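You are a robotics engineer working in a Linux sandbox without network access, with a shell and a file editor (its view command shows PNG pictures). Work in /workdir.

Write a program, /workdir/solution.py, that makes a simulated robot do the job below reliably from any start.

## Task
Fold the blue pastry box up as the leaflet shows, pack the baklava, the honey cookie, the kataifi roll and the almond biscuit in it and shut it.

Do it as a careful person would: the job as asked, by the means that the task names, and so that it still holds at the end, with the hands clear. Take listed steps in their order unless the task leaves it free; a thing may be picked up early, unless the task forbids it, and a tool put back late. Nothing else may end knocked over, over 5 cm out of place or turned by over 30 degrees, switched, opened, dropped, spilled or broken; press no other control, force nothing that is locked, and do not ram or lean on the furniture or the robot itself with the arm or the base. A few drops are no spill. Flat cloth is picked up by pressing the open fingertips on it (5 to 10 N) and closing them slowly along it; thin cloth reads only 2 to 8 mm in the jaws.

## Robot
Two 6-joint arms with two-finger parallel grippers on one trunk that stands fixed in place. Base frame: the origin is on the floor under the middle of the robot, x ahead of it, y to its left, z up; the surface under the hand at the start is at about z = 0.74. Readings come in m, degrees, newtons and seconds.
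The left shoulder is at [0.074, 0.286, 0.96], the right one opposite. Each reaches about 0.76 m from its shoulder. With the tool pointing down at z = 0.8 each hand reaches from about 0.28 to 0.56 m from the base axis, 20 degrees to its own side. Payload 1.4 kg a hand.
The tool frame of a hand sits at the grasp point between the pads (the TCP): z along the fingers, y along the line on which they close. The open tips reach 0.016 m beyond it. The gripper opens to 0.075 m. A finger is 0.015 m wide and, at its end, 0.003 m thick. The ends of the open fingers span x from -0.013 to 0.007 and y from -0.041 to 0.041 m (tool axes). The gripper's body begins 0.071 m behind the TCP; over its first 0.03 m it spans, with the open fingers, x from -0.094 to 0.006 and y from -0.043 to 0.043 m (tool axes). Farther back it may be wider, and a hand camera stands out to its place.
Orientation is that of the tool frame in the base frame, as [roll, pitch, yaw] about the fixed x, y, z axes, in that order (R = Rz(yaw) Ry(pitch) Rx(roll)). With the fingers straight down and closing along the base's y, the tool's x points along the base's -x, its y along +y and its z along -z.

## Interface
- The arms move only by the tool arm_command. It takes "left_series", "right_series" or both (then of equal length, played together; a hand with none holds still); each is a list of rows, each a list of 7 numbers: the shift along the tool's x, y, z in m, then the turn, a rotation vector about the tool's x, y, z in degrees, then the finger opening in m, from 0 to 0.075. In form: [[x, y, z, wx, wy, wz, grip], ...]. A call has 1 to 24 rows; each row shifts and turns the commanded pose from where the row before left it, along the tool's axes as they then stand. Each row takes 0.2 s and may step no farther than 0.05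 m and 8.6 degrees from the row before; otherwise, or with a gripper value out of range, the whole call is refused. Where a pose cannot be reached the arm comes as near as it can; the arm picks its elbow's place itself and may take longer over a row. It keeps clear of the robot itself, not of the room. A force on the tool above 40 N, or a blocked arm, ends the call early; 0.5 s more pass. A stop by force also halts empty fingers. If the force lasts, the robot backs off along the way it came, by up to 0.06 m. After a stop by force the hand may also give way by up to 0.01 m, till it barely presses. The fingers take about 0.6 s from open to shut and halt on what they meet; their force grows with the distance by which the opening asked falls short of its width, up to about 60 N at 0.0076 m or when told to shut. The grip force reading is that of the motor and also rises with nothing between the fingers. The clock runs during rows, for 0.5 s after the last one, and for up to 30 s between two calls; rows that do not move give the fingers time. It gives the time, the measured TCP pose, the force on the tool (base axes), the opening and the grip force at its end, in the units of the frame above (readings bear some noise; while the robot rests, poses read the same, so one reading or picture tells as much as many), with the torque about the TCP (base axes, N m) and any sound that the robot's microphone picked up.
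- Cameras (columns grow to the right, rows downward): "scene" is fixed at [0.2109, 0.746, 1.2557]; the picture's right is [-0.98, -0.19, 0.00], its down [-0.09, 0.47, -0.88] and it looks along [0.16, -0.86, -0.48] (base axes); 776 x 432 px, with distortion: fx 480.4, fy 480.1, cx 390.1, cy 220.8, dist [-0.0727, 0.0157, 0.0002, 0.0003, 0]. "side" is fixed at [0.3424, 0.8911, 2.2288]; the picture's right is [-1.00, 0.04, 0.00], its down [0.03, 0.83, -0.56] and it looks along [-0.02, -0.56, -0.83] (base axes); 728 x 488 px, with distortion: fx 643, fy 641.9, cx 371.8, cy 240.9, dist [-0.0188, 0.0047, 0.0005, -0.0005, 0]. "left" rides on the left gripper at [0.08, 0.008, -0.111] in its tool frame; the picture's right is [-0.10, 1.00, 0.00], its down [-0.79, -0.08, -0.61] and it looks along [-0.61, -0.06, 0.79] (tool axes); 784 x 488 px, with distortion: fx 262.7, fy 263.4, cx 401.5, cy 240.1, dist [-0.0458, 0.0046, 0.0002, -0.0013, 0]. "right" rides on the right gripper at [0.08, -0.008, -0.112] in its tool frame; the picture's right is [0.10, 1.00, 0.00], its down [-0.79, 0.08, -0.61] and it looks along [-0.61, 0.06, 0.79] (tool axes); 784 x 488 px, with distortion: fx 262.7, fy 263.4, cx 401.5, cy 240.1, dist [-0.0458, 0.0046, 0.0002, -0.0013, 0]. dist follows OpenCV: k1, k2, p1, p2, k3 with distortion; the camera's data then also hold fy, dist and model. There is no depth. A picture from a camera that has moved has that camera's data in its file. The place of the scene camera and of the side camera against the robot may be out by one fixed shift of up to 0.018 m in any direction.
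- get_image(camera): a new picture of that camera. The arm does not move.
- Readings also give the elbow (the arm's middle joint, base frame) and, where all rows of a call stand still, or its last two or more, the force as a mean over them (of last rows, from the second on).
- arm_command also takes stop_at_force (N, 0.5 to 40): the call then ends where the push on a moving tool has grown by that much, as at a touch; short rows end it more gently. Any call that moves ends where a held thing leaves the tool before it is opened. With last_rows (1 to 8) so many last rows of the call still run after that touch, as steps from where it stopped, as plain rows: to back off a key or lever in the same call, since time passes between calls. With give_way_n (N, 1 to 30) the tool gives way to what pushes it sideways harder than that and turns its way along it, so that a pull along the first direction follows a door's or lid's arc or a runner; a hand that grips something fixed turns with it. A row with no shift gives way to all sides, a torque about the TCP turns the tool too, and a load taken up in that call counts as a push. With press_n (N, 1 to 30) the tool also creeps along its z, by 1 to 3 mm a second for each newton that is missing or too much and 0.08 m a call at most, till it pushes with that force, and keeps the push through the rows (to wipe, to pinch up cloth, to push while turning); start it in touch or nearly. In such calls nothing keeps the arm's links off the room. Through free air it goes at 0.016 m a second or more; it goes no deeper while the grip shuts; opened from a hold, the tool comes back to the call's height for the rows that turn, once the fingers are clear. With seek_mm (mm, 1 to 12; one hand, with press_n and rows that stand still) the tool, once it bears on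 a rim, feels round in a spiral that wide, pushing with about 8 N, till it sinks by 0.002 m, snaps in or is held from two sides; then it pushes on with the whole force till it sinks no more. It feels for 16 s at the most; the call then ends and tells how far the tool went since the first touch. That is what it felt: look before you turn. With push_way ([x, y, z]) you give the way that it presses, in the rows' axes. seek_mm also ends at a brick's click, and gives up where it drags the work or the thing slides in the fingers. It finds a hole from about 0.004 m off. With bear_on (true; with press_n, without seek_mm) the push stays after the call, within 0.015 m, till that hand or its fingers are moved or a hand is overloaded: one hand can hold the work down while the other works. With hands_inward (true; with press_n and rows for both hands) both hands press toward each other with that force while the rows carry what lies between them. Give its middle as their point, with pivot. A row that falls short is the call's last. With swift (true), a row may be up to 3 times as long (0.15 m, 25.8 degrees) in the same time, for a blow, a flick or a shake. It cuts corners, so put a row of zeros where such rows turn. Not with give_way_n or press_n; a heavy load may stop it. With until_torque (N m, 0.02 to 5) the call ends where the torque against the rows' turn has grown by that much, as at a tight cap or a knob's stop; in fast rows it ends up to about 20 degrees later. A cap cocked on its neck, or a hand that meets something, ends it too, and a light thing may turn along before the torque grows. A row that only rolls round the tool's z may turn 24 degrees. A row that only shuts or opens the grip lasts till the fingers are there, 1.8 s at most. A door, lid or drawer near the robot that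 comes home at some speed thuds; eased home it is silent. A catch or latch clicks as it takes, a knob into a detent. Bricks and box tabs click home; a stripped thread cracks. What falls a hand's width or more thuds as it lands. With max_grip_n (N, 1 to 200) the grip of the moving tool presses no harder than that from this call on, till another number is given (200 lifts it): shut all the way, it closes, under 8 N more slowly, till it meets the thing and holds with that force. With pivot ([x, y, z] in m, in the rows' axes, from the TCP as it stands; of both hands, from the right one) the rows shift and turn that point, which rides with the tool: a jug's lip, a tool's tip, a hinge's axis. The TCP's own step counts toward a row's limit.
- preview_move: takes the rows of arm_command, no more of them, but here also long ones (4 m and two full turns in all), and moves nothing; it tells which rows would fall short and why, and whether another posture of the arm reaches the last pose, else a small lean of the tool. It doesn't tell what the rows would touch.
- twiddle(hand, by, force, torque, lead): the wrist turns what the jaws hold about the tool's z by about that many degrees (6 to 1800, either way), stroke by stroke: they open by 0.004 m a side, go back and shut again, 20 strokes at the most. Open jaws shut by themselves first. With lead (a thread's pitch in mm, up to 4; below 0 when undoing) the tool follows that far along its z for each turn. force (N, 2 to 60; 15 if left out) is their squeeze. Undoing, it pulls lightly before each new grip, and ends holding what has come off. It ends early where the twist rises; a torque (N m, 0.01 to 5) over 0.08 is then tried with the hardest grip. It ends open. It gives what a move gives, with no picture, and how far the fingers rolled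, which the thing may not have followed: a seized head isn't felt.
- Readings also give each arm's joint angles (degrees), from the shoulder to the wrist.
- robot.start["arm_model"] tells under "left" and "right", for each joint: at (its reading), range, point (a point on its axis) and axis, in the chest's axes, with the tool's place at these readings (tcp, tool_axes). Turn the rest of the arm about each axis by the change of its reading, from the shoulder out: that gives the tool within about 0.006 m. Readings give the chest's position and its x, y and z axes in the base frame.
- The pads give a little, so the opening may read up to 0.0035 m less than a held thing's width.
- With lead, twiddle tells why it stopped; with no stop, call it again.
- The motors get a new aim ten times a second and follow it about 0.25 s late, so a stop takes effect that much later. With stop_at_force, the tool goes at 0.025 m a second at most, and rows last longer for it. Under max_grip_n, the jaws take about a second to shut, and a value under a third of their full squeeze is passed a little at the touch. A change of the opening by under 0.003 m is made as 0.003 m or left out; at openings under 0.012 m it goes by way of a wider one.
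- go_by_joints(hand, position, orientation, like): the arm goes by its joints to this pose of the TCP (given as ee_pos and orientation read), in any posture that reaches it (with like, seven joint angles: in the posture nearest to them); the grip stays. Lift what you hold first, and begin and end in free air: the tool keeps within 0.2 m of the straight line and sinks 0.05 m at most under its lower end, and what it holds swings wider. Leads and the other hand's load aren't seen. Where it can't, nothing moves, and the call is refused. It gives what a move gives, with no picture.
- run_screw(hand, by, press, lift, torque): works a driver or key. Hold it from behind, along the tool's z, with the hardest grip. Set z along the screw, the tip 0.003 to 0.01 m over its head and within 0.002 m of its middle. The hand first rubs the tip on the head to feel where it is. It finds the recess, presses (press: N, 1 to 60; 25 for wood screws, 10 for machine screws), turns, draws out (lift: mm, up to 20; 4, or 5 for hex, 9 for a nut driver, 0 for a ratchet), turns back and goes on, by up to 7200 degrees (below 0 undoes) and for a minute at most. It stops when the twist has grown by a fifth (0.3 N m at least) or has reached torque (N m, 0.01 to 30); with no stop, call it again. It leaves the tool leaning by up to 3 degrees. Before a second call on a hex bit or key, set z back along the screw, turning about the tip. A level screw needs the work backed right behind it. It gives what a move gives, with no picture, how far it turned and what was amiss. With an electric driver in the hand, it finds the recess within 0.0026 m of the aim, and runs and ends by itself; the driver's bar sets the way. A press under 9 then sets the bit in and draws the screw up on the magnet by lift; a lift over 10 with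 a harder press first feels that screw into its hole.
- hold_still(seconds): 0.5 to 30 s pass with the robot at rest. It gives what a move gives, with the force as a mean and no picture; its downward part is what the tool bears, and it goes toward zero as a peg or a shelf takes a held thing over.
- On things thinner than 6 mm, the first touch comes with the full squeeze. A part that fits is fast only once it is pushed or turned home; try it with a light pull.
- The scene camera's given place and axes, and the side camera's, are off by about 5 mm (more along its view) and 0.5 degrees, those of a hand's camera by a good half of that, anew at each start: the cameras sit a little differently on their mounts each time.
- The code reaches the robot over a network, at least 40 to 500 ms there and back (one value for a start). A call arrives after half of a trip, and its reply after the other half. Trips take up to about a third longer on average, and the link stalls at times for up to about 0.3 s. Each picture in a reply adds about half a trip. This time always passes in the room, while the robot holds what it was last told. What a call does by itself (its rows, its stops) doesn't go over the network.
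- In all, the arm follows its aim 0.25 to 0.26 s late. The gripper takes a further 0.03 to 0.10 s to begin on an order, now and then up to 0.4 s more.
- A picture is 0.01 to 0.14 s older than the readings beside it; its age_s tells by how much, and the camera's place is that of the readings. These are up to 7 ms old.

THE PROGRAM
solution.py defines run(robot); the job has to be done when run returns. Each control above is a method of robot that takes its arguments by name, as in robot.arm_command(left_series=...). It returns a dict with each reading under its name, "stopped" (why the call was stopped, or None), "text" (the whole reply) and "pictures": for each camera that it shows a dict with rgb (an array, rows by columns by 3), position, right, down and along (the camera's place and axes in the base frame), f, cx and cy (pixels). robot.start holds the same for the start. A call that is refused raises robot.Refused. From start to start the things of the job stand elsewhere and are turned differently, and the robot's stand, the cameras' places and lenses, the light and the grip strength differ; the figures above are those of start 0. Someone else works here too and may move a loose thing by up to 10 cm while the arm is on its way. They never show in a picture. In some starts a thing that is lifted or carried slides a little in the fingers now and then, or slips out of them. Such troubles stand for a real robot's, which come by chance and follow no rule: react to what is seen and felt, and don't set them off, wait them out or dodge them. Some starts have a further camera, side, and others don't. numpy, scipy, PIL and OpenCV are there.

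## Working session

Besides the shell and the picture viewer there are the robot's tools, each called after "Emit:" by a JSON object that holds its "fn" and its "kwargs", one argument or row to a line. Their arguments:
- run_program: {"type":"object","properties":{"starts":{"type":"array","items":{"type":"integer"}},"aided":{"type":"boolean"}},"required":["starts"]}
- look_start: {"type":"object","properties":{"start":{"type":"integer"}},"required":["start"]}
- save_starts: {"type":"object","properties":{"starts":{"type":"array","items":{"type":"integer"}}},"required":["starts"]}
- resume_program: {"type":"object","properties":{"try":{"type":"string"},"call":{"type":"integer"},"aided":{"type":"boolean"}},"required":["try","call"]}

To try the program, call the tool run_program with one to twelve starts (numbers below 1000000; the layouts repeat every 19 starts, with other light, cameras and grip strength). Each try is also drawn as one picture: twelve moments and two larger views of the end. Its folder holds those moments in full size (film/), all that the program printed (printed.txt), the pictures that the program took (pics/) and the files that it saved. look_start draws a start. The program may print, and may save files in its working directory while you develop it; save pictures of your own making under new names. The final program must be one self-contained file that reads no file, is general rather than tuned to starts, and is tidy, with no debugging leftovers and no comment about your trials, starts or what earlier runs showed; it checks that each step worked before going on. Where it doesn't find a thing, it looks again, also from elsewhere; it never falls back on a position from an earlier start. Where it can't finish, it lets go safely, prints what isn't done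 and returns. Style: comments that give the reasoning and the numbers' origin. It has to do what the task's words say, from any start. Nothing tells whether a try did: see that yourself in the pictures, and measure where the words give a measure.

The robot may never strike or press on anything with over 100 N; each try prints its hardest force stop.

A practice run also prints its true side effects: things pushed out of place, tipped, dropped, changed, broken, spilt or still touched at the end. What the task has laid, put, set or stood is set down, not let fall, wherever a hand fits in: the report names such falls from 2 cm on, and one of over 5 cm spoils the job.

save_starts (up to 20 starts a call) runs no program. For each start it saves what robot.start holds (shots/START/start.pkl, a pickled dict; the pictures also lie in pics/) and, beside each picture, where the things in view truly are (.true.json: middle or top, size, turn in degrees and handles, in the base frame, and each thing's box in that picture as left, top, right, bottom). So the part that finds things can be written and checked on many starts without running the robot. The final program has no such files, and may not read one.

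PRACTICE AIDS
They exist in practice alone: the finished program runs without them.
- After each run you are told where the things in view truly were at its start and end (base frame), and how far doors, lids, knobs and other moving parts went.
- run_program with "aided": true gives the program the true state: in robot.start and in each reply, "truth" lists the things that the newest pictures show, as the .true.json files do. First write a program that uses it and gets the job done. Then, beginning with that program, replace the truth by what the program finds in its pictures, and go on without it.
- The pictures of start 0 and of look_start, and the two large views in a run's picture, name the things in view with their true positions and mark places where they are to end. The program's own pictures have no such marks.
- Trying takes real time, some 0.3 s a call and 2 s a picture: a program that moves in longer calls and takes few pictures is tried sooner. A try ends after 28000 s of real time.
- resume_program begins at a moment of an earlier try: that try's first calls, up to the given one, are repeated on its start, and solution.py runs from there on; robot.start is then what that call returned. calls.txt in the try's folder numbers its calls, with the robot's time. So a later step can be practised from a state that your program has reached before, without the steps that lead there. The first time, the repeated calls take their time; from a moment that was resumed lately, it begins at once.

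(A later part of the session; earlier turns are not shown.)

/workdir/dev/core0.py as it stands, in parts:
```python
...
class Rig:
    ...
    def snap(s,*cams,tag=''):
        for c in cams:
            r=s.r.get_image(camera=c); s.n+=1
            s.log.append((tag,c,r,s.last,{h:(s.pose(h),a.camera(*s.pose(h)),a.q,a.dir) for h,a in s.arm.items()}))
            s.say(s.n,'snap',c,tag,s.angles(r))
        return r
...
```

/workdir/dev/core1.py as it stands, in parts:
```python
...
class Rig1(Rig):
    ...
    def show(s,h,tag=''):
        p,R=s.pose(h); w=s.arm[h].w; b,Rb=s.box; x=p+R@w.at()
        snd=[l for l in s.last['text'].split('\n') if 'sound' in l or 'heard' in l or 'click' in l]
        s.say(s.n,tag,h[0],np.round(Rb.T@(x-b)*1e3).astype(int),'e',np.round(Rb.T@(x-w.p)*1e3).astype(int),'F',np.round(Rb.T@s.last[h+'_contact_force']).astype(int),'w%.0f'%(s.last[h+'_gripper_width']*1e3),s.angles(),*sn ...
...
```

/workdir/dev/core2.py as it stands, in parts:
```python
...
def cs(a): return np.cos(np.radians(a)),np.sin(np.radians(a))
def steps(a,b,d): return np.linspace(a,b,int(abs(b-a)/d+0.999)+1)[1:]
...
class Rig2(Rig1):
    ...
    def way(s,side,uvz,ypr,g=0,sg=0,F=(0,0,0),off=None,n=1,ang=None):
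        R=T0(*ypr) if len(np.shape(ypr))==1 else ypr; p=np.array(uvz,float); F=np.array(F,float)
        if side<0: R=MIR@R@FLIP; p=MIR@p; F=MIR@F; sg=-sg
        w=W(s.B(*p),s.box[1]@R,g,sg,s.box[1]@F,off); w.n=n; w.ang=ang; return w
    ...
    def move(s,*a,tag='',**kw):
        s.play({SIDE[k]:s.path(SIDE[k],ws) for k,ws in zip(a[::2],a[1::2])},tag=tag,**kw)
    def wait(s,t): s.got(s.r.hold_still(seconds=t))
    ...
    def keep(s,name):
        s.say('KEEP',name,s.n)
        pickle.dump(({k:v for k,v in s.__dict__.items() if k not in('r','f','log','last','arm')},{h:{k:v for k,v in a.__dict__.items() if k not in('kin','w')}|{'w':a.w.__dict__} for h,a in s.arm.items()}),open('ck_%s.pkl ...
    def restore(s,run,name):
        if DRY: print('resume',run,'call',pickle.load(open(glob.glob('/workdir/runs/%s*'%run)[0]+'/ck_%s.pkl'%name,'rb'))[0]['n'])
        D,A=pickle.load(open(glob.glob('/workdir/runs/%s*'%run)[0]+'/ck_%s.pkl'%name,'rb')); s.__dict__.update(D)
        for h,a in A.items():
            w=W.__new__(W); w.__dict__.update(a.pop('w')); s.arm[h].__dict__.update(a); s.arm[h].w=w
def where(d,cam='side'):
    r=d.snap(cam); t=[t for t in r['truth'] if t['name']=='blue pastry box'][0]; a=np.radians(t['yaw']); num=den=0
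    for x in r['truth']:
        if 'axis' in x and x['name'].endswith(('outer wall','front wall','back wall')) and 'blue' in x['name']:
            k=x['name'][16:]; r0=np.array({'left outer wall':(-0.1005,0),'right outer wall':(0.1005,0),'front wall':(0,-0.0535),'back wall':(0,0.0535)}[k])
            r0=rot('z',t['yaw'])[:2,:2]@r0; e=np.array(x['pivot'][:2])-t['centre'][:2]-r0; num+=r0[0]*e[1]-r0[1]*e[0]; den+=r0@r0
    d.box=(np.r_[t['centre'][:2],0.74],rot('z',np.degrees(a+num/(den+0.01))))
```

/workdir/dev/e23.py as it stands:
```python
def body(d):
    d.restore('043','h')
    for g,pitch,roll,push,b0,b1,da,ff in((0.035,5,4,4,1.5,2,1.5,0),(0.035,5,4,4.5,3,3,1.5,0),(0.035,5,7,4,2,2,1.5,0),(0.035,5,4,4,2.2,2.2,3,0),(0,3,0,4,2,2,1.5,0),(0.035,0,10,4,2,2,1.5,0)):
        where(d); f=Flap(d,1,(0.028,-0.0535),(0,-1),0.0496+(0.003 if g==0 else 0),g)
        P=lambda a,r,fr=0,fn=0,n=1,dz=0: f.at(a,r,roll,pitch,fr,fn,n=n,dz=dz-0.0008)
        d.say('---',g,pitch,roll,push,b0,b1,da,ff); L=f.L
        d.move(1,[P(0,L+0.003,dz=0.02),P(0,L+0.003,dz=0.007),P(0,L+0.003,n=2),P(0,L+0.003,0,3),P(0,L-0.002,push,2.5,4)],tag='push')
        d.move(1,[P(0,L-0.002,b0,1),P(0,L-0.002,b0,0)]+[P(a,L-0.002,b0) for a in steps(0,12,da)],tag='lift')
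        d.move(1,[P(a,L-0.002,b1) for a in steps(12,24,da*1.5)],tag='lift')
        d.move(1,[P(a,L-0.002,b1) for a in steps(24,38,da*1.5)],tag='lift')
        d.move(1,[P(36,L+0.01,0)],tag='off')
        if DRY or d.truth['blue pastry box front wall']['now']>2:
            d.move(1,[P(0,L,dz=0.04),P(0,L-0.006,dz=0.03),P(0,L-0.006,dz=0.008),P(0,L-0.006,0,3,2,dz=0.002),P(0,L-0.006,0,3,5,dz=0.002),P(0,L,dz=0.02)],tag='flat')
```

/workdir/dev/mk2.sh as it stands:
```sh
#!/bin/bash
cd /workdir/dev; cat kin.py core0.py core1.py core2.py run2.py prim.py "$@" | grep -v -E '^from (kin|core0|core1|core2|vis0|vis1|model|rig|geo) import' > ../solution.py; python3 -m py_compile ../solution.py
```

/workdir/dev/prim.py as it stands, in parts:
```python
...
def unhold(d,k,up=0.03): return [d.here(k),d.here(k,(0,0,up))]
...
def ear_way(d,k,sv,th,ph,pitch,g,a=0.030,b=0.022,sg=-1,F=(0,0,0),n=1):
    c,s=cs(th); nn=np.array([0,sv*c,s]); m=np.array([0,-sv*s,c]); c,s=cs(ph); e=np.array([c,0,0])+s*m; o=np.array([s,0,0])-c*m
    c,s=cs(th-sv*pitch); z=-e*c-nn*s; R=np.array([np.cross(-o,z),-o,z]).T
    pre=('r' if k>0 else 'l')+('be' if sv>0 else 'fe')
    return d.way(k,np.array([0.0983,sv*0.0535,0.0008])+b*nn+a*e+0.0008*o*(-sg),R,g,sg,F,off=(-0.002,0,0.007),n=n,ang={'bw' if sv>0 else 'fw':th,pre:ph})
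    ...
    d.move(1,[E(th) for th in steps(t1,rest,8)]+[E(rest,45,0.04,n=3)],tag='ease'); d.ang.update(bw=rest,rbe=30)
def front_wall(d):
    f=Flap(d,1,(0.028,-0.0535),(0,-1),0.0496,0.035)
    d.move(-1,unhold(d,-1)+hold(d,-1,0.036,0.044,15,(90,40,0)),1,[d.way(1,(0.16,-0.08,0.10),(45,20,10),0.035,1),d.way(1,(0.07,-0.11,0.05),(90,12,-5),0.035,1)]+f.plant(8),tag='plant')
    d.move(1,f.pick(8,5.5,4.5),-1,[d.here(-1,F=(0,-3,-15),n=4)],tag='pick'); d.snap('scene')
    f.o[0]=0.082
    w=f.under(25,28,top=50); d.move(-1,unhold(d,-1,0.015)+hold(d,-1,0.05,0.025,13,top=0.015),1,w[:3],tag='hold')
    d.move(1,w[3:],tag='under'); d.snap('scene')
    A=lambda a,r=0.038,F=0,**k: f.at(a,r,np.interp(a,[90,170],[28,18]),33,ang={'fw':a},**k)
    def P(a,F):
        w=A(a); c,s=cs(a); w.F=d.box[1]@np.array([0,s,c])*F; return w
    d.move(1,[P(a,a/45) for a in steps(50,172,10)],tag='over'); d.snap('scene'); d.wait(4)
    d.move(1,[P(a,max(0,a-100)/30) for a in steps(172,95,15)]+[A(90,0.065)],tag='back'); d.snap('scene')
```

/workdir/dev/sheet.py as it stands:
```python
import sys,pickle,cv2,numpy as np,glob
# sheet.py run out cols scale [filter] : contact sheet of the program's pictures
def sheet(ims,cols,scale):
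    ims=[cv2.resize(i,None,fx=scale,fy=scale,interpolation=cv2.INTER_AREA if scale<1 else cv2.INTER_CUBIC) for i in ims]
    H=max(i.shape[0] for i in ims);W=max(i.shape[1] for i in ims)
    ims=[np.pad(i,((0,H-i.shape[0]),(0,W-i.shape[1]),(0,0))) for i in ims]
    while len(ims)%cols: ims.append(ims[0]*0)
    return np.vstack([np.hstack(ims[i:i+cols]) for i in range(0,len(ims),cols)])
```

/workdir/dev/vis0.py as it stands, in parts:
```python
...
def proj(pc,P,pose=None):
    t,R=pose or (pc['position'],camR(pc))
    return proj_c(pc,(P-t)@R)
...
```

```bash
cd /workdir/dev; cat dry2.py opt.py o1.py pics.py zoom.py; cat vis0.py fit0.py cal0.py cal1.py mkcal.py
```

```text
"""dry run of ../solution.py on a robot that follows its commands exactly"""
import sys,os,json,importlib.util
from geo import *
class Fake:
    def __init__(s,n):
        s.start=pickle.load(open('/workdir/shots/%d/start.pkl'%n,'rb')); s.start['truth']=json.load(open('/workdir/shots/%d/pics/000_side.true.json'%n))['things']; s.st=dict(s.start)
    def arm_command(s,**k): return s.st|{'text':'','stopped':None}
    def get_image(s,camera): return s.st|{'pictures':{}}
    def hold_still(s,seconds): TT[0]+=seconds; return s.st
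TT=[0]
spec=importlib.util.spec_from_file_location('sol','/workdir/solution.py'); m=importlib.util.module_from_spec(spec); spec.loader.exec_module(m)
os.makedirs('/tmp/dry',exist_ok=True); os.chdir('/tmp/dry')
if hasattr(m,'where'): m.where=lambda d,*a:None
orig=m.Rig1.play; I=np.eye(3); Z=np.zeros(3)
SLAB=[(Cvx(cbox((-0.1,-0.45,0.7),(0.152,0.45,0.85)),'slab',0.02),Z,I)]
def dishes(box): return [(DISH[k],box[0],box[1]) for k in(0,1)]
DISH=[Cvx(cbox((k*0.225,-0.15,0),(k*0.45,0.2,0.034)),'dish',0.03) for k in(1,-1)]
SHOW=sys.argv[1].split(',') if len(sys.argv)>1 else []; IM=[]
def play(s,paths,tag='',**k):
    w={h:s.arm[h].w for h in HANDS}; n=max(map(len,paths.values())); q={h:s.arm[h].qd for h in HANDS}; TT[0]+=n*0.2+0.7
    res={}; ang=dict(s.ang)
    def note(key,v,lim):
        if v[0]<lim: res[key]=min(res.get(key,(9,)),(*v,i))
    for i in range(n):
        for h in paths:
            w[h]=paths[h][min(i,len(paths[h])-1)]; ang.update(getattr(w[h],'ang',None) or {}); q[h]=s.arm[h].true_ik(w[h].tcp(),w[h].R,q[h])[0]
        if i%2 and i<n-1: continue
        G={h:handw(w[h])+armgeo(s.arm[h],q[h]) for h in HANDS}; note('hands',dist(*G.values()),0.03); BG=boxgeo(ang,s.box)
        for h in HANDS:
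            lo=low(G[h]); note('low'+h[0],(lo[0]-0.74,lo[1]),0.012)
            if h in paths: note('slab'+h[0],dist([g for g in G[h] if g[0].name not in('cam','upper','stalk')],SLAB),0.028); note('slabcam'+h[0],dist([g for g in G[h] if g[0].name=='cam'],SLAB),0.006); note('marg'+h[0],(s.arm[h].kin.margin(q[h]).min()/1e3,),0.006)
            note('dish'+h[0],dist(G[h],dishes(s.box)),0.006)
            for b in BG: note(h[0]+':'+b[0].name,dist([g for g in G[h] if not g[0].name.endswith('_0')],[b]),0.002)
    s.ang=ang
    if tag in SHOW: IM.append(np.hstack([render([((255,160,90),BG),((90,200,90),G['left']),((120,120,230),G['right'])],s.box[1]@e,s.B(0,0,0.07),(420,340),0.5) for e in((0.3,-1,0.5),(1,0,0.05),(0,-0.01,1))]))
    try: orig(s,paths,tag=tag,**k)
    finally:
        if any(np.linalg.norm(a.w.F)>2 for a in s.arm.values()): note('cmd',dist(*[hand(*a.cmd,a.w.g)+armgeo(a,a.kin.ik(*a.cmd,a.qd)[0]) for a in s.arm.values()]),0.035)
        if res and not getattr(m,'QUIET',0): print(tag,'(%d):'%n,*['%s %.0f %s;'%(k,v[0]*1e3,' '.join(str(x) for x in v[1:] if x!=k.split(':')[-1]).replace('finger','f')) for k,v in res.items()])
m.Rig1.play=play
m.DRY=True; m.run(Fake(18)); os.system('grep UNREACH log.txt'); print('dry run over, %.0f s'%TT[0])
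if IM: cv2.imwrite('/workdir/v/a.png',np.vstack(IM))
"""search hand orientations for clearance and reach, box at the standard pose"""
from geo import *
from core2 import T0,cs,steps,MIR,FLIP
import itertools
ST=pickle.load(open('/workdir/shots/18/start.pkl','rb')); ARM={h:Arm(ST,h) for h in HANDS}
def mkbox(x=0.385,y=0,yaw=-90): return (np.array([x,y,0.74]),rot('z',yaw))
BOX=mkbox(); I3=np.eye(3); Z3=np.zeros(3)
SLAB=[(Cvx(cbox((-0.1,-0.45,0.7),(0.152,0.45,0.85)),'slab',0.02),Z3,I3)]
def way(uvz,R,g=0,sg=0,off=None,box=None,side=1):
    box=box or BOX; R=T0(*R) if len(np.shape(R))==1 else R; p=np.array(uvz,float)
    if side<0: R=MIR@R@FLIP; p=MIR@p; sg=-sg
    return W(box[0]+box[1]@p,box[1]@R,g,sg,off=off)
def ik(w,h='right'):
    a=ARM[h]; q0=np.radians([20 if h=='right' else -20,45,90,30,80,0.]); q0[0]=np.arctan2(w.p[1]-a.kin.pt[0][1],w.p[0]-a.kin.pt[0][0])*(1 if h=='right' else -1)
    best=(-99,None)
    for j6 in(0,1.4,-1.4):
        q0[5]=j6; q,e=a.kin.ik(w.tcp(),w.R,q0); m=a.kin.margin(q).min() if e<1e-3 else -50
        if m>best[0]: best=(m,q)
        if m>3: break
    return best
def clear(w,ang,only=None,skip=('_0',),box=None):
    G=[g for g in handw(w) if not g[0].name.endswith(skip)]
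    return dist(G,boxgeo(ang,box or BOX,only)),low(handw(w))[0]-0.74
from opt import *
TH=(33,45,60,80,100)
out=[]
for ypr in itertools.product((-75,-60,-45,-30,-15,0),(-45,-38,-30,-22,-15,-5),(0,10,20,30,40,50,58)):
    res=[]
    for th in TH:
        c,s=cs(th); m=np.array([0,-s,c])
        for gap in(6,8,10,12,14,16,18,20):
            p=np.array([0.092,0.0535,0.0008])+0.040*np.array([0,c,s])-gap*1e-3*m
            w=way(p,ypr,off=(0.0015,0,0.013)); ang={'bw':th,'rbe':58 if th<70 else 33}
            d=clear(w,ang,('l','rlw','tf'))[0]; d2=clear(w,ang,('bw','rbe'),skip=('zz',))[0]
            if d[0]>0 and d2[0]>0: break
        else: break
        lo=low(handw(w),None)[0]-0.74
        if lo<0.001: break
        mg=min(ik(way(p,ypr,off=(0.0015,0,0.013),box=mkbox(0.385,y)))[0] for y in(-0.08,0.0,0.06)) if th in(33,100) else 99
        if mg<2: break
        res.append((gap,round(d[0]*1e3),round(lo*1e3),round(mg)))
    if len(res)>=2: print(ypr,res)
from sheet import *
a=sys.argv; L=pickle.load(open(sorted(glob.glob('/workdir/runs/%s*'%a[1]))[-1]+'/log.pkl','rb'))
cams=a[4].split(',') if len(a)>4 else ['left','right','scene','side']
ims=[]
for i,x in enumerate(L):
    if x[0]!="move" and x[1] in cams and 'pictures' in x[2] and x[1] in x[2]['pictures']:
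        im=x[2]['pictures'][x[1]]['rgb'].copy()
        if x[1] in('left','right'): im=im[:380,100:700].copy()
        im=(255*(im/255.)**0.7).astype(np.uint8)
        cv2.putText(im,'%d %s %s'%(i,x[1],x[0]),(5,22),0,0.7,(255,255,0),2); ims.append(im)
if len(a)>5: ims=eval('ims[%s]'%a[5])
cv2.imwrite('/workdir/v/a.png',sheet(ims,int(a[2]),float(a[3]))[...,::-1])
from sheet import *
a=sys.argv; L=pickle.load(open(sorted(glob.glob('/workdir/runs/%s*'%a[1]))[-1]+'/log.pkl','rb'))
x0,y0,x1,y1=map(int,a[4].split(',')); cams=a[5].split(',')
ims=[]
for i,x in enumerate(L):
    if x[0]!='move' and x[1] in cams:
        im=x[2]['pictures'][x[1]]['rgb'][y0:y1,x0:x1]; im=cv2.resize((255*(im/255.)**0.7).astype(np.uint8),None,fx=float(a[3]),fy=float(a[3]),interpolation=cv2.INTER_CUBIC)
        cv2.putText(im,'%d %s'%(i,x[0]),(5,18),0,0.55,(255,255,0),2); ims.append(im)
if len(a)>6: ims=eval('ims[%s]'%a[6])
cv2.imwrite('/workdir/v/a.png',sheet(ims,int(a[2]),1)[...,::-1])
from kin import *
def camR(pc):
    u,_,v=np.linalg.svd(np.array([pc['right'],pc['down'],pc['along']]).T); return u@v
def proj_c(pc,X):
    z=np.maximum(X[...,2],1e-4); x=X[...,0]/z; y=X[...,1]/z
    k1,k2,p1,p2,k3=pc['dist']; r2=np.minimum(x*x+y*y,4.5); f=1+r2*(k1+r2*(k2+r2*k3))
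    xd=x*f+2*p1*x*y+p2*(r2+2*x*x); yd=y*f+p1*(r2+2*y*y)+2*p2*x*y
    return np.stack([pc['f']*xd+pc['cx'],pc['fy']*yd+pc['cy']],-1)
def proj(pc,P,pose=None):
    t,R=pose or (pc['position'],camR(pc))
    return proj_c(pc,(P-t)@R)
def rectify(pc,pose,x0,x1,y0,y1,res,z=0.0015,img=None):
    xs=np.arange(x0,x1,res); ys=np.arange(y1,y0,-res)
    X,Y=np.meshgrid(xs,ys); uv=proj(pc,np.stack([X,Y,X*0+z],-1),pose).astype(np.float32)
    return cv2.remap(pc['rgb'] if img is None else img,uv[...,0],uv[...,1],cv2.INTER_CUBIC)
def boxpose(truth):
    b=[t for t in truth if t['name']=='blue pastry box'][0]
    return np.r_[b['centre'][:2],0.74],rot('z',b['yaw'])
def sample(img,uv):
    uv=uv.astype(np.float32); sh=uv.shape[:-1]
    o=cv2.remap(img,uv[...,0].reshape(sh[0],-1),uv[...,1].reshape(sh[0],-1),cv2.INTER_LINEAR,borderMode=cv2.BORDER_CONSTANT,borderValue=np.nan)
    return o.reshape(sh+img.shape[2:])
from vis0 import *
HALF=[(0.011,-0.103),(0.098,-0.103),(0.098,-0.1015),(0.122,-0.1015),(0.1445,-0.088),(0.1445,-0.058),None,(0.1465,-0.0535),(0.153,-0.0535),None,(0.155,-0.051),(0.2045,-0.050),(0.2045,0.05),(0.155,0.051),None,(0.1445,0.058),(0.1445,0.088),(0.122,0.1015),(0.105,0.1015),None,(0.1,0.112),(0.118,0.13),(0.129,0.16),(0.129,0.195),(0.0925,0.203),None,(0.09,0.208),(0.09,0.24),(0.078,0.252),(0,0.252)]
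def outline_pts(half,step=0.004):
    P=[];N=[];I=[]
    for i,(a,b) in enumerate(zip(half[:-1],half[1:])):
        if a is None or b is None: continue
        a=np.array(a);b=np.array(b);L=np.linalg.norm(b-a)
        if L<0.003: continue
        n=max(1,int(L/step)); d=(b-a)/L
        for t in (np.arange(n)+0.5)/n:
            for s in (1,-1):
                p=a+(b-a)*t; P.append([s*p[0],p[1],0.0015]);N.append([s*d[1],-d[0],0]);I.append(i)
    return np.array(P),np.array(N),np.array(I)
def blueness(rgb):
    f=cv2.GaussianBlur(rgb.astype(np.float32),(0,0),0.7)
    return np.dstack([(f[...,2]-f[...,0])/(f.sum(-1)+30),f[...,0]-f[...,2]])
def fit(pc,pose,P,N,ranges=(40,30,20,12,8,5,4,3,3),prior=(0.01,0.06)):
    B=blueness(pc['rgb']); t,R=pose; t0,R0=pose
    for rg in ranges:
        uv=proj(pc,P,(t,R)); T=np.cross([0,0,1.],N)
        tu=proj(pc,P+T*1e-3,(t,R))-uv; n=np.c_[tu[:,1],-tu[:,0]]; n/=np.linalg.norm(n,axis=1)[:,None]+1e-12
        n*=np.sign(((proj(pc,P+N*1e-3,(t,R))-uv)*n).sum(1))[:,None]
        s=np.arange(-rg-3,rg+3.01,0.5)
        S=sample(B,uv[:,None]+n[:,None]*s[None,:,None])
        g=S[:,7:-5,1]-S[:,5:-7,1]
        good=(S[:,:-12,0]>0.03)&(S[:,12:,0]<-0.12)
        g=np.where(good,g,0); g=np.nan_to_num(g)*(1-0.3*abs(s[6:-6])/rg)
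        k=g.argmax(1); ok=(g.max(1)>8)&(((P-t)@R)[:,2]>0.03)
        # sub-pixel: half level crossing of R-B
        d=np.zeros(len(P))
        for i in np.nonzero(ok)[0]:
            w=S[i,k[i]:k[i]+13,1]; m=(w[:2].mean()+w[-2:].mean())/2
            d[i]=s[k[i]]-0.25+0.5*np.clip((w[-2:].mean()-w)/(w[-2:].mean()-w[:2].mean()),0,1).sum()
        tgt=uv+n*d[:,None]; ok&=np.isfinite(d)
        for it in range(4):
            def res(x):
                return ((proj(pc,P[ok],(t+x[:3],rodr(x[3:])@R))-tgt[ok])*n[ok]).sum(1)
            r=res(np.zeros(6)); Jm=np.array([(res(e*1e-5)-r)/1e-5 for e in np.eye(6)]).T
            sc=max(0.5,rg/5); w=1/(1+(r/sc)**2)/sc**2/4
            W=np.diag([1/prior[0]**2]*3+[1/prior[1]**2]*3)
            x=-np.linalg.solve(Jm.T@(Jm*w[:,None])+W,Jm.T@(w*r)+W@np.r_[t-t0,rvec(R@R0.T)])
            t=t+x[:3];R=rodr(x[3:])@R
    cov=np.linalg.inv(Jm.T@(Jm*w[:,None])+W)
    return (t,R),ok,r,cov
if __name__=='__main__':
    import sys
    P,N,I=outline_pts(HALF); ims=[];out=[]
    for run in ['003_start18','003_start5']:
      for tag,h,r,l in [x for x in pickle.load(open(f'../runs/{run}/log.pkl','rb')) if x[0]=='cal']:
        pc=r['pictures'][h]; b,Rb=boxpose(r['truth'])
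        pose=(Rb.T@(pc['position']-b),Rb.T@camR(pc))
        p2,ok,res,cov=fit(pc,pose,P,N)
        if ok.sum()>130 and np.median(abs(res))<1.0:
            im=rectify(pc,p2,-0.22,0.22,-0.12,0.27,0.00025).astype(np.float32)
            m=(im.max(-1)>60)&(np.ptp(im,axis=-1)>20)
            m=cv2.erode(m.astype(np.uint8),np.ones((1,1)))
            bad=cv2.dilate(cv2.morphologyEx(1-m,cv2.MORPH_OPEN,np.ones((15,15))),np.ones((15,15)))
            ims.append((im*(1-bad[...,None]),1-bad))
            if len(ims)==1: A=ims[0][0];Wt=ims[0][1].astype(float)
            else: A=A+ims[-1][0];Wt=Wt+ims[-1][1]; ims[-1]=0
    print(len(ims))
    A=(A+A[:,::-1])/(Wt+Wt[:,::-1]+1e-6)[...,None]
    np.save('mean.npy',A)
    im=A.clip(0,255).astype(np.uint8).copy()
    for u in np.arange(0,0.22,0.01): cv2.line(im,(int((u+0.22)/0.00025),0),(int((u+0.22)/0.00025),2000),(255,255,0) if round(u*100)%5==0 else (120,120,120))
    for v in np.arange(-0.12,0.27,0.01): cv2.line(im,(0,int((0.27-v)/0.00025)),(2000,int((0.27-v)/0.00025)),(255,255,0) if round(v*100)%5==0 else (120,120,120))
    for p in P: cv2.circle(im,(int((p[0]+0.22)/0.00025),int((0.27-p[1])/0.00025)),2,(255,0,0),-1)
    cv2.imwrite('../v/a.png',im[:,840:,::-1])
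from fit0 import *
HALF=[(0.011, -0.1031), (0.096, -0.1031), None, (0.1, -0.1016), (0.1223, -0.1001), (0.1474, -0.0858), (0.1473, -0.058), None, (0.155, -0.0512), (0.2041, -0.048), (0.2041, 0.0485), (0.155, 0.0515), None, (0.1472, 0.058), (0.1474, 0.0862), (0.1224, 0.1004), (0.105, 0.1015), None, (0.1008, 0.1073), (0.1115, 0.1148), (0.1212, 0.1268), (0.1303, 0.1424), (0.1339, 0.1509), (0.1337, 0.1888), (0.0923, 0.2034), None, (0.088, 0.21), (0.0876, 0.2348), (0.082, 0.2458), (0.0709, 0.2522), (0.0, 0.2523)]
P,N,I=outline_pts(HALF,0.003)
if __name__=='__main__':
  D=[]
  for run in ['003_start18','003_start5']:
    prev=None
    for tag,h,r,l in pickle.load(open(f'../runs/{run}/log.pkl','rb')):
      if tag=='move':
          cmd=l; pl=prev; prev=r; continue
      pc=r['pictures'][h]; b,Rb=boxpose(r['truth'])
      pose=(Rb.T@(pc['position']-b),Rb.T@camR(pc))
      p2,ok,res,cov=fit(pc,pose,P,N,prior=(0.02,0.1))
      if ok.sum()<180 or np.median(abs(res))>0.3: continue
      t,R=b+Rb@p2[0],Rb@p2[1]
      pm=np.array(l[h+'_ee_pos']);Rm=Rot.from_euler('xyz',l[h+'_orientation'],degrees=True).as_matrix()
      Rd=R@camR(pc).T; pt=t+Rd@(pm-pc['position'])
      D.append(dict(run=run,h=h,q=np.array(l[h+'_joint angles'])[J6],t=t,R=R,pm=pm,Rm=Rm,cmd=cmd,ct=pc['position'],cR=camR(pc),qprev=np.array((pl or l)[h+'_joint angles'])[J6],F=l[h+'_contact_force'],T=l[h+'_ft_torque']))
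      if run=='003_start18': print(h[0],D[-1]['q'],'dp',np.round((pt-pm)*1e3,1),'dR',np.round(np.degrees(rvec(Rd)),1),'tool dp',np.round(Rm.T@(pt-pm)*1e3,1),np.round(Rm.T@np.degrees(rvec(Rd)),1))
  pickle.dump(D,open('cal.pkl','wb'))
from kin import *
from scipy.optimize import least_squares
D=pickle.load(open('cal.pkl','rb'))
st=pickle.load(open('../shots/0/start.pkl','rb'))
K={h:Kin(st,h) for h in ('left','right')}
def grav(k,q):
    p,R,P,A=k.fk(q,True)
    coms=[(P[1]+P[2])/2,(P[2]+P[3])/2,(P[3]+P[4])/2,P[5],p+R@[-0.04,0,-0.1]]; m=[1.24,0.85,0.46,0.35,0.55]
    tau=np.zeros(6)
    for j in range(1,6):
        for i in range(j-1,5): tau[j]+=A[j]@np.cross(coms[i]-P[j],[0,0,-9.81*m[i]])
    return tau
for d in D:
    k=K[d['h']]; q=np.radians(d['q']); d['tau']=grav(k,q)
    qc,_=k.ik(*d['cmd'],q); d['lag']=qc-q
    p,R,P,A=k.fk(q,True); c=d['ct']
    Jm=np.vstack([np.cross(A,c-P).T,A.T]); d['J']=Jm
    d['e']=np.r_[d['t']-c,rvec(d['R']@d['cR'].T)]
    # all-link twists
    cols=[]
    Rl=np.eye(3); frames=[(np.eye(3),P[0])]
    for i in range(6):
        Rl=Rl@rodr(k.ax[i]*(q[i]-k.q0[i])); frames.append((Rl,P[min(i+1,5)] if i<5 else c))
    frames[-1]=(d['cR'],c)
    d['L']=[np.block([[F,np.cross(F.T,c-o).T],[np.zeros((3,3)),F]]) for F,o in frames]
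def design(d,parts):
    M=[];S=[]
    if 'off' in parts: M.append(d['J']);S+=[0.05]*6
    if 'grav' in parts: M.append(d['J']*d['tau']);S+=[0.02]*6
    if 'sgn' in parts: M.append(d['J']*np.tanh(d['tau']/0.05));S+=[0.02]*6
    if 'scale' in parts: M.append(d['J']*(np.radians(d['q'])-np.radians([40,45,80,45,90,0])));S+=[0.03]*6
    if 'lag' in parts: M.append(d['J']*d['lag']);S+=[1]*6
    if 'dir' in parts: M.append(d['J']*np.sign(d['q']-d['qprev']));S+=[0.01]*6
    if 'base' in parts: M.append(d['L'][0]);S+=[0.01]*3+[0.03]*3
    if 'cam' in parts: M.append(d['L'][6]);S+=[0.01]*3+[0.03]*3
    if 'links' in parts:
        for i in range(1,6): M.append(d['L'][i]);S+=[0.005]*3+[0.03]*3
    return np.hstack(M),np.array(S)
w=np.array([1/0.0005]*3+[1/0.003]*3)
if __name__=='__main__':
 for parts in [['off','cam'],['off','cam','base'],['off','cam','grav'],['off','cam','base','grav'],['off','cam','base','grav','dir'],['off','cam','base','grav','scale'],['off','cam','base','links'],['off','cam','base','links','grav'],['off','cam','base','links','grav','dir','scale']]:
  print(parts)
  for run in ['003_start18','003_start5']:
    for h in ('right','left'):
        G=[d for d in D if d['run']==run and d['h']==h]
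        A=[design(d,parts)[0]*w[:,None] for d in G]; S=design(G[0],parts)[1]; E=[d['e']*w for d in G]
        def solve(idx):
            a=np.vstack([A[i] for i in idx]);e=np.concatenate([E[i] for i in idx])
            return np.linalg.solve(a.T@a+np.diag(1/S**2),a.T@e)
        loo=np.array([(E[i]-A[i]@solve([j for j in range(len(G)) if j!=i]))/w for i in range(len(G))])
        x=solve(range(len(G)))
        print('   ',run[-2:],h[0],len(G),'loo mm',np.round(loo[:,:3].std(0)*1e3,1),'deg',np.round(np.degrees(loo[:,3:].std(0)),2), np.round(x*1e3).astype(int) if len(x)<=30 and 'base' in parts and 'grav' in parts else '')
# dev only: calibration of a start from a calibration run, with the true blank pose
from cal1 import *
from core0 import *
out={}
for h in ('left','right'):
    G=[d for d in D if d['run']=='003_start18' and d['h']==h]
    a=Arm(st,h); a.kin=K[h]
    def res(x):
        a.par=x; o=[x/PRIOR]
        for d in G:
            q=np.radians(d['q']); p,R=a.true_fk(q,np.sign(d['q']-d['qprev'])); pn,Rn=a.kin.fk(q)
            t,Rc=a.camera(p,R)
            o.append(np.r_[t-d['t'],rvec(Rc@d['R'].T)]*w)
        return np.concatenate(o)
    r=least_squares(res,np.zeros(len(PRIOR)),loss='soft_l1',f_scale=2); out[h]=r.x
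    print(h,np.round(r.x*1e3,1),(r.fun[len(PRIOR):].reshape(-1,6)/w).std(0))
pickle.dump(out,open('par18.pkl','wb'))
```

View /workdir/start0/pics/000_scene.png

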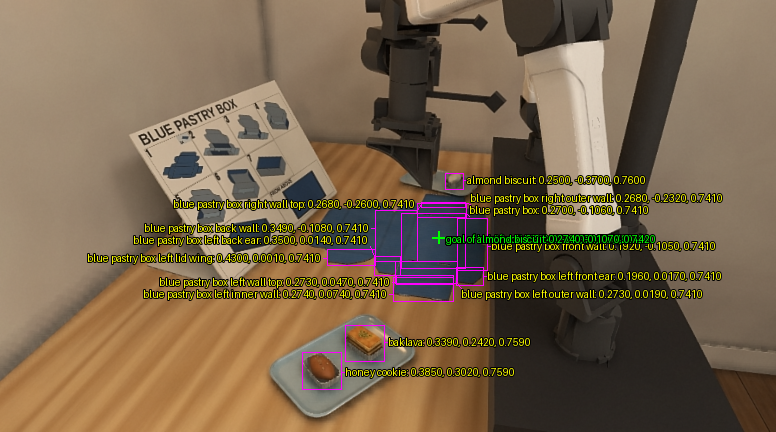

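```bash
cd /workdir; cat runs/046_start18/log.txt | head -70; ls runs/046_start18; ls shots/18 shots/18/*
```

```text
24 snap side   bw=41
--- 0.035 5 4 4 1.5 2 1.5 0
25 push r [ 30 -99  -1] e [ 2  2 -1] F [ 2 -6  4] w36  bw=41
26 lift r [ 24 -94   9] e [-4  6 -1] F [ 0 -1 -3] w36  bw=41
27 lift r [ 24 -88  18] e [-4  9 -1] F [ 0 -1 -1] w36  bw=41
28 lift r [ 25 -83  27] e [-3  8 -2] F [ 0  0 -2] w36  bw=41
29 off r [ 29 -98  34] e [ 1  4 -1] F [-1  2  0] w36  bw=41
30 snap side   bw=41
--- 0.035 5 4 4.5 3 3 1.5 0
31 push r [ 29 -99  -1] e [ 1  2 -1] F [ 2 -7  4] w36  bw=41
32 lift r [ 23 -87  11] e [-5 13  1] F [0 1 0] w36  bw=41
33 lift r [ 23 -80  19] e [-5 17  0] F [-2  1 -1] w36  bw=41
34 lift r [ 24 -78  27] e [-4 13 -3] F [-1 -1  0] w36  bw=41
35 off r [ 29 -99  34] e [ 1  3 -1] F [-3  2 -2] w36  bw=41
36 snap side   bw=41
--- 0.035 5 7 4 2 2 1.5 0
37 push r [ 28 -99  -1] e [ 0  3 -1] F [ 2 -6  2] w36  bw=41
38 lift r [ 28 -99   6] e [ 0  1 -4] F [-1 -1 -3] w36  box(0.408 -0.045 0.741 y-98 t0) fw=8 bw=41
39 lift r [ 27 -99  14] e [-1 -2 -5] F [ 0 -3 -2] w36  box(0.409 -0.045 0.744 y-98 t3) fw=10 bw=41
40 lift r [ 28 -98  23] e [ 0 -7 -7] F [ 0 -3 -4] w36  box(0.409 -0.045 0.746 y-97 t6) fw=11 bw=41
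41 off r [  28 -100   36] e [0 2 1] F [-2  1 -1] w36  box(0.409 -0.045 0.741 y-97 t0) bw=38
42 snap side   bw=38
--- 0.035 5 4 4 2.2 2.2 3 0
43 push r [  26 -100   -1] e [-2  1 -1] F [ 2 -6  2] w36  bw=38
44 lift r [ 23 -89  11] e [-5 11  1] F [ 1 -2  0] w36  bw=38
45 lift r [ 23 -87  18] e [-5 10 -1] F [-1 -1 -1] w36  bw=38
46 lift r [ 25 -82  27] e [-3  9 -2] F [0 0 0] w36  bw=38
47 off r [  30 -100   35] e [2 2 0] F [-3  3 -1] w36  bw=38
48 snap side   bw=38
--- 0 3 0 4 2 2 1.5 0
49 push r [  27 -101   -1] e [-1  3 -1] F [ 2 -6  1] w0  bw=38
50 lift r [ 23 -96  10] e [-5  7  0] F [-1  0  0] w0  bw=38
51 lift r [ 24 -89  19] e [-4 10 -1] F [-2  1 -1] w0  bw=38
52 lift r [ 23 -85  31] e [-5  8  0] F [ 1 -2  0] w0  bw=38
53 off r [  29 -102   37] e [1 2 0] F [-1  2 -1] w0  bw=38
54 snap side   bw=38
--- 0.035 0 10 4 2 2 1.5 0
55 push r [ 27 -99  -1] e [-1  2 -1] F [ 1 -4  2] w36  bw=38
56 lift r [ 25 -93   8] e [-3  7 -1] F [ 0  0 -1] w36  bw=38
57 lift r [ 24 -87  19] e [-4 10  0] F [-1 -1  0] w36  bw=38
58 lift r [ 24 -83  29] e [-4  8 -1] F [ 2 -1 -1] w36  bw=38
59 off r [ 28 -99  34] e [ 0  3 -1] F [-4  2 -1] w36  bw=38
calls.txt
film
film.png
log.pkl
log.txt
pics
printed.txt
solution.py
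shots/18/start.pkl

shots/18:
pics
start.pkl

shots/18/pics:
000_left.json
000_left.png
000_left.true.json
000_right.json
000_right.png
000_right.true.json
000_scene.json
000_scene.png
000_scene.true.json
000_side.json
000_side.png
000_side.true.json
```

```bash
cd /workdir/dev; python3 - <<'E'
s=open('prim.py').read()
s=s[:s.index('def front_wall(d):')]
s+='''def wall_pt(sv,th,u,b,t=0):
    """point on a long wall at angle th: b up the wall, t off its mid-plane to the inside"""
    c,s=cs(th); return np.array([u,sv*(0.0535+b*c-t*s),0.0008+b*s+t*c])
def seesaw(d,th=41,tilt=16,u=0.075):
    P=lambda a,t=0.001,n=1: d.way(-1,wall_pt(1,a,0.05,0.04,t),(90,38,-8),n=n)
    Fr=lambda v,z,n=1: d.way(1,(u,v,z),(90,25,-34),n=n)
    d.move(-1,unhold(d,-1,0.04)+[P(th,0.025),P(th,0.006)],1,[d.way(1,(0.15,0.0,0.10),(45,25,10),0.02),d.way(1,(0.10,-0.10,0.07),(90,25,-20)),Fr(-0.12,0.03),Fr(-0.118,0.004)],tag='over')
    d.move(-1,[P(a) for a in steps(th,th-tilt,4)],tag='tilt'); d.snap('scene')
    d.move(1,[Fr(-0.085,0.003,4)],tag='in')
    d.move(-1,[P(a) for a in steps(th-tilt,th+4,7)]+[P(th,0.012),d.way(-1,(0.05,0.025,0.03),(90,40,0)),d.way(-1,(0.05,0.025,0.002),(90,40,0),n=6),d.way(-1,(0.05,0.025,0.002),(90,40,0),F=(0,0,-13))],tag='hold'); d.snap('scene')
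def front_over(d,u=0.075,peak=172,hold=4):
    def P(a,F,r=0.036):
        c,s=cs(a); return d.way(1,wall_pt(-1,a,u,r,-0.003),(90,np.interp(a,[30,90],[25,33]),np.interp(a,[90,170],[-34,-18])),F=np.array([0,s,c])*F,ang={'fw':max(a,30)})
    d.move(1,[P(a,a/55) for a in steps(10,90,10)],tag='up')
    d.move(1,[P(a,a/55) for a in steps(90,peak,10)],tag='over'); d.snap('scene'); d.wait(hold)
    d.move(1,[P(a,max(0,a-100)/40) for a in steps(peak,75,14)]+[P(75,0,0.07)],tag='back'); d.snap('scene')
'''
open('prim.py','w').write(s)
open('e24.py','w').write('''def body(d):
    d.restore('039','b12')
    d.move(1,[ear_way(d,1,1,44,45,3,0.03,a=0.075,b=0.03,sg=0)],tag='leave'); where(d)
    seesaw(d); d.keep('f0')
    front_over(d); where(d); d.keep('f1')
''')
E
./mk2.sh e24.py; python3 dry2.py tilt,hold,over
```

```text
resume 039 call 20
over (13): slabr 17 motor slab 12;
tilt (4): l:bw -2 f1_1 3; l:l -2 f1_1 3;
in (4): l:bw -2 f1_1 0; l:l -2 f1_1 0; slabr 21 motor slab 0;
hold (16): l:bw -0 f1_1 0; l:l -1 f1_1 0;
up (8): r:fw -1 f-1_1 0;
dry run over, 22 s
```

Emit:
{"fn": "resume_program", "kwargs": {
  "try": "039_start18",
  "call": 20,
  "aided": true
}}

```text
start 18: the program ran to its end; ended at 64 s after 15 calls; force stops 0; side effects: sweet box is still touched; picture: runs/047_start18/film.png
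truly, at the start (base frame, m): blue pastry box middle [0.408, -0.043, 0.741], turned -97.0 degrees; baklava middle [0.404, 0.317, 0.759], turned -5.0 degrees; blue pastry box inside top [0.412, -0.043, 0.742], turned -97.0 degrees; honey cookie middle [0.416, 0.392, 0.759], turned -12.0 degrees; kataifi roll middle [0.54, -0.393, 0.759], turned -2.0 degrees; almond biscuit middle [0.536, -0.318, 0.759], turned 5.0 degrees; blue pastry box right front ear middle [0.316, -0.153, 0.741], turned to -0.0 degrees (shut 90.0, open 0.0); blue pastry box right outer wall middle [0.392, -0.168, 0.741], turned to 0.0 degrees (shut 90.0, open 0.0); blue pastry box front wall middle [0.331, -0.033, 0.741], turned to 0.0 degrees (shut 90.0, open 0.0); blue pastry box right wall top middle [0.388, -0.195, 0.741], turned to 0.0 degrees (shut 90.0, open 0.0); blue pastry box left front ear middle [0.348, 0.088, 0.741], turned to -0.0 degrees (shut 90.0, open 0.0); blue pastry box right inner wall middle [0.385, -0.221, 0.741], turned to 0.0 degrees (shut 90.0, open 0.0); blue pastry box right back ear middle [0.469, -0.173, 0.741], turned to 0.0 degrees (shut 90.0, open 0.0); blue pastry box left outer wall middle [0.424, 0.082, 0.741], turned to 0.0 degrees (shut 90.0, open 0.0); blue pastry box left wall top middle [0.428, 0.109, 0.741], turned to 0.0 degrees (shut 90.0, open 0.0); blue pastry box back wall middle [0.486, -0.053, 0.741], turned to -0.0 degrees (shut 90.0, open 0.0)
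truly, at the end (base frame, m): blue pastry box middle [0.416, -0.046, 0.741], turned -95.0 degrees; baklava middle [0.404, 0.317, 0.759], turned -5.0 degrees; blue pastry box inside top [0.42, -0.046, 0.742], turned -95.0 degrees; honey cookie middle [0.416, 0.392, 0.759], turned -12.0 degrees; kataifi roll middle [0.54, -0.393, 0.759], turned -2.0 degrees; almond biscuit middle [0.536, -0.318, 0.759], turned 5.0 degrees; blue pastry box left outer wall middle [0.427, 0.08, 0.741], turned to 0.2 degrees (shut 90.0, open 0.0); blue pastry box back wall middle [0.488, -0.053, 0.756], turned to 38.2 degrees (shut 90.0, open 0.0); blue pastry box left back ear middle [0.498, 0.069, 0.755], turned to 0.0 degrees (shut 90.0, open 0.0); blue pastry box right front ear middle [0.328, -0.16, 0.741], turned to 0.0 degrees (shut 90.0, open 0.0); blue pastry box left wall top middle [0.43, 0.107, 0.741], turned to -0.0 degrees (shut 90.0, open 0.0); blue pastry box front wall middle [0.338, -0.039, 0.741], turned to 0.0 degrees (shut 90.0, open 0.0); blue pastry box left front ear middle [0.35, 0.082, 0.741], turned to 0.3 degrees (shut 90.0, open 0.0); blue pastry box left inner wall middle [0.432, 0.134, 0.741], turned to -0.0 degrees (shut 90.0, open 0.0); blue pastry box lid middle [0.549, -0.058, 0.804], turned to -0.7 degrees (shut 90.0, open 0.0); blue pastry box left lid wing middle [0.561, 0.052, 0.805], turned to 0.1 degrees (shut 90.0, open 0.0)
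truly, parts that move: blue pastry box right front ear turns from 90 (shut) to 0 (open) degrees: -0 at the start, -0 to -0 on the way, 0 at the end; blue pastry box right outer wall turns from 90 (shut) to 0 (open) degrees: 0 at the start, 0 to 0.2 on the way, 0.2 at the end; blue pastry box front wall turns from 90 (shut) to 0 (open) degrees: 0 at the start, 0 to 12.4 on the way, 0 at the end; blue pastry box right wall top turns from 90 (shut) to 0 (open) degrees: 0 at the start, 0 to 0 on the way, -0 at the end; blue pastry box left front ear turns from 90 (shut) to 0 (open) degrees: -0 at the start, -0 to 0.3 on the way, 0.3 at the end; blue pastry box right inner wall turns from 90 (shut) to 0 (open) degrees: 0 at the start, 0 to 0 on the way, -0 at the end; blue pastry box right back ear turns from 90 (shut) to 0 (open) degrees: 0 at the start, 0 to 54 on the way, 33.9 at the end; blue pastry box left outer wall turns from 90 (shut) to 0 (open) degrees: 0 at the start, 0 to 0.3 on the way, 0.2 at the end
```

```bash
cd /workdir; cat $(ls -d runs/* | tail -1)/log.txt; cd dev; python3 pics.py 047 2 0.8 scene,side
```

```text
21 leave r [152  36  59] e [ 1 -2 -1] F [ 0  5 -1] w29  rbe=34 bw=41
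22 snap side   rbe=34 bw=41
23 over l [-51  75  30] e [-1 -4 -1] F [-2 -5  1] w0  bw=41
23 over r [  77 -118    4] e [2 0 0] F [-1  0  1] w0  bw=41
24 tilt l [-50  87  19] e [ 0 -2  0] F [-1 -3  0] w0  box(0.409 -0.044 0.752 y-98 t12) bw=39
25 snap scene   bw=39
26 in r [ 73 -88   3] e [-2 -3  0] F [ 1 -3  2] w0  box(0.413 -0.044 0.752 y-97 t12) bw=39
27 hold l [-54  24  -2] e [-4 -1 -4] F [-1 -2 17] w0  box(0.415 -0.046 0.741 y-96 t0) bw=38 fw=12
28 snap scene   bw=38 fw=12
KEEP f0 28
29 up r [ 74 -50  41] e [-1  7  4] F [ 0 -1  0] w0  box(0.415 -0.046 0.741 y-95 t0) bw=38
30 over r [ 84 -29   1] e [  9 -11  -8] F [ 3 -4  4] w0  bw=38 rbe=34
31 snap scene   bw=38 rbe=34
33 back r [ 75 -73  69] e [0 1 1] F [ 1  1 -2] w0  box(0.416 -0.046 0.741 y-95 t0) bw=38
34 snap scene   bw=38
35 snap side   bw=38
KEEP f1 35
```

```bash
cd /workdir/dev; python3 - <<'E'
import pickle
L=pickle.load(open('../runs/047_start18/log.pkl','rb'))
from vis0 import *
for x in L:
    if x[0]!='move' and x[1]=='scene':
        pc=x[2]['pictures']['scene']; print(proj(pc,np.array([[0.4,-0.04,0.76]])),pc['position']); break
E
python3 zoom.py 047 2 2.2 250,130,560,330 scene
```

```text
[[436.3435 244.3398]] [-0.081   0.6524  1.1471]
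```

View /workdir/v/a.png

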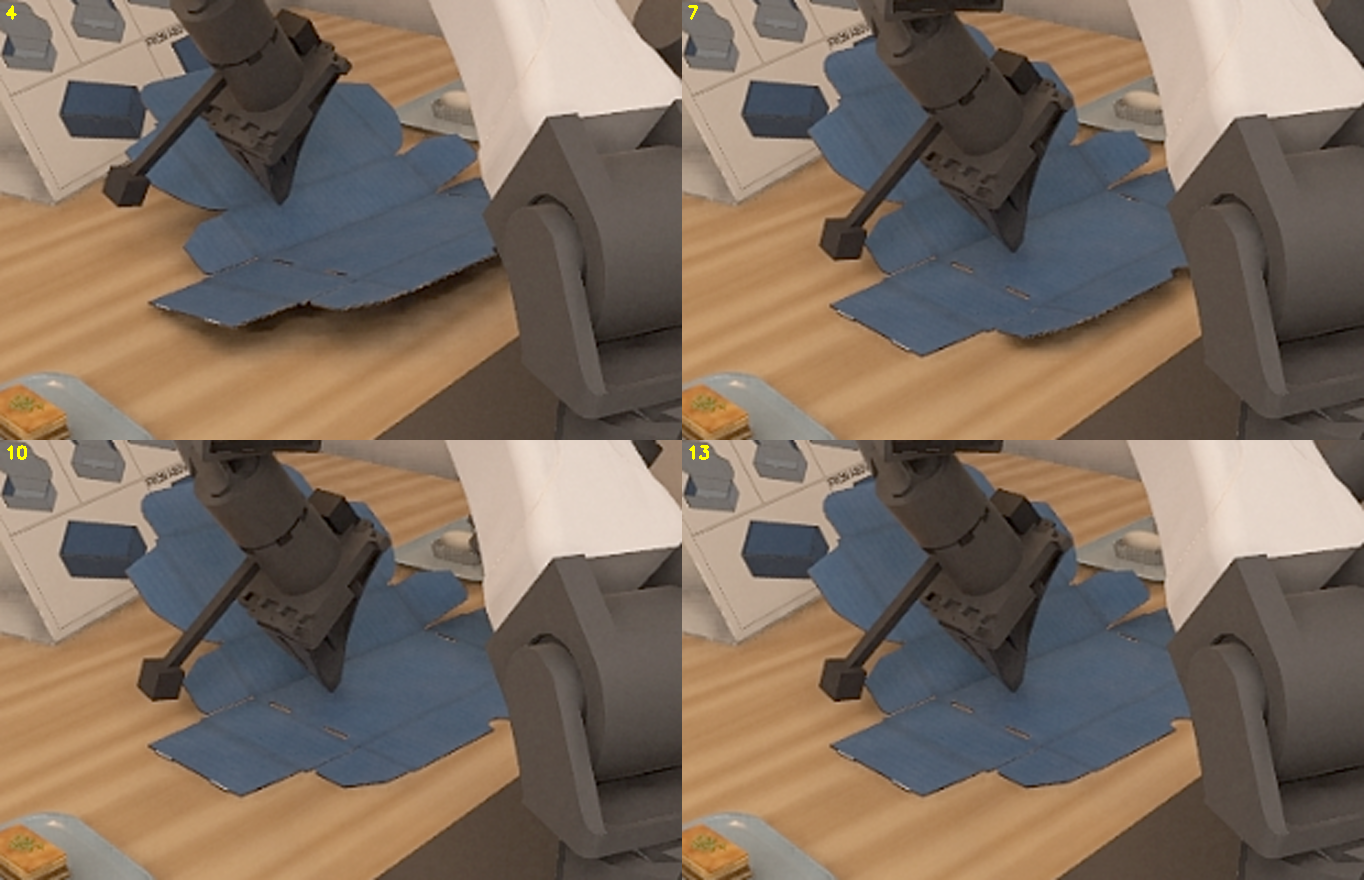

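```bash
cd /workdir/dev; python3 - <<'E'
s=open('prim.py').read()
s=s[:s.index('def front_over(d')]
s+='''def front_over(d,u=0.075,peak=172,hold=4,k=0.075):
    def P(a,f=1,r=None):
        r=r or np.interp(a,[0,50,100],[0.028,0.028,0.036]); th=max(a,20+0.7*a); c,s=cs(max(a,60))
        F=f*k*np.radians(th)/max(r,np.interp(a,[40,70],[0.045,0.03]))
        return d.way(1,wall_pt(-1,a,u,r,-0.003),(90,np.interp(a,[30,90],[25,33]),np.interp(a,[90,170],[-34,-18])),F=np.array([0,s,c])*F,ang={'fw':th})
    d.move(1,[P(a) for a in steps(6,50,8)],tag='up')
    d.move(1,[P(a) for a in steps(50,90,10)],tag='up')
    d.move(1,[P(a) for a in steps(90,130,10)],tag='up')
    d.move(1,[P(a) for a in steps(130,peak,10)],tag='over'); d.snap('scene'); d.wait(hold); d.show('right')
    d.move(1,[P(a,max(0,a-100)/(peak-100)) for a in steps(peak,70,14)]+[P(70,0,0.07)],tag='back'); d.snap('scene')
'''
open('prim.py','w').write(s)
open('e24.py','w').write('''def body(d):
    d.restore('047','f0'); where(d)
    front_over(d); where(d); d.keep('f1')
''')
E
./mk2.sh e24.py; python3 dry2.py tilt,hold,over
```

```text
resume 047 call 28
up (6): r:fw -3 f1_1 0;
up (4): r:fw -2 f-1_1 0;
dry run over, 13 s
```

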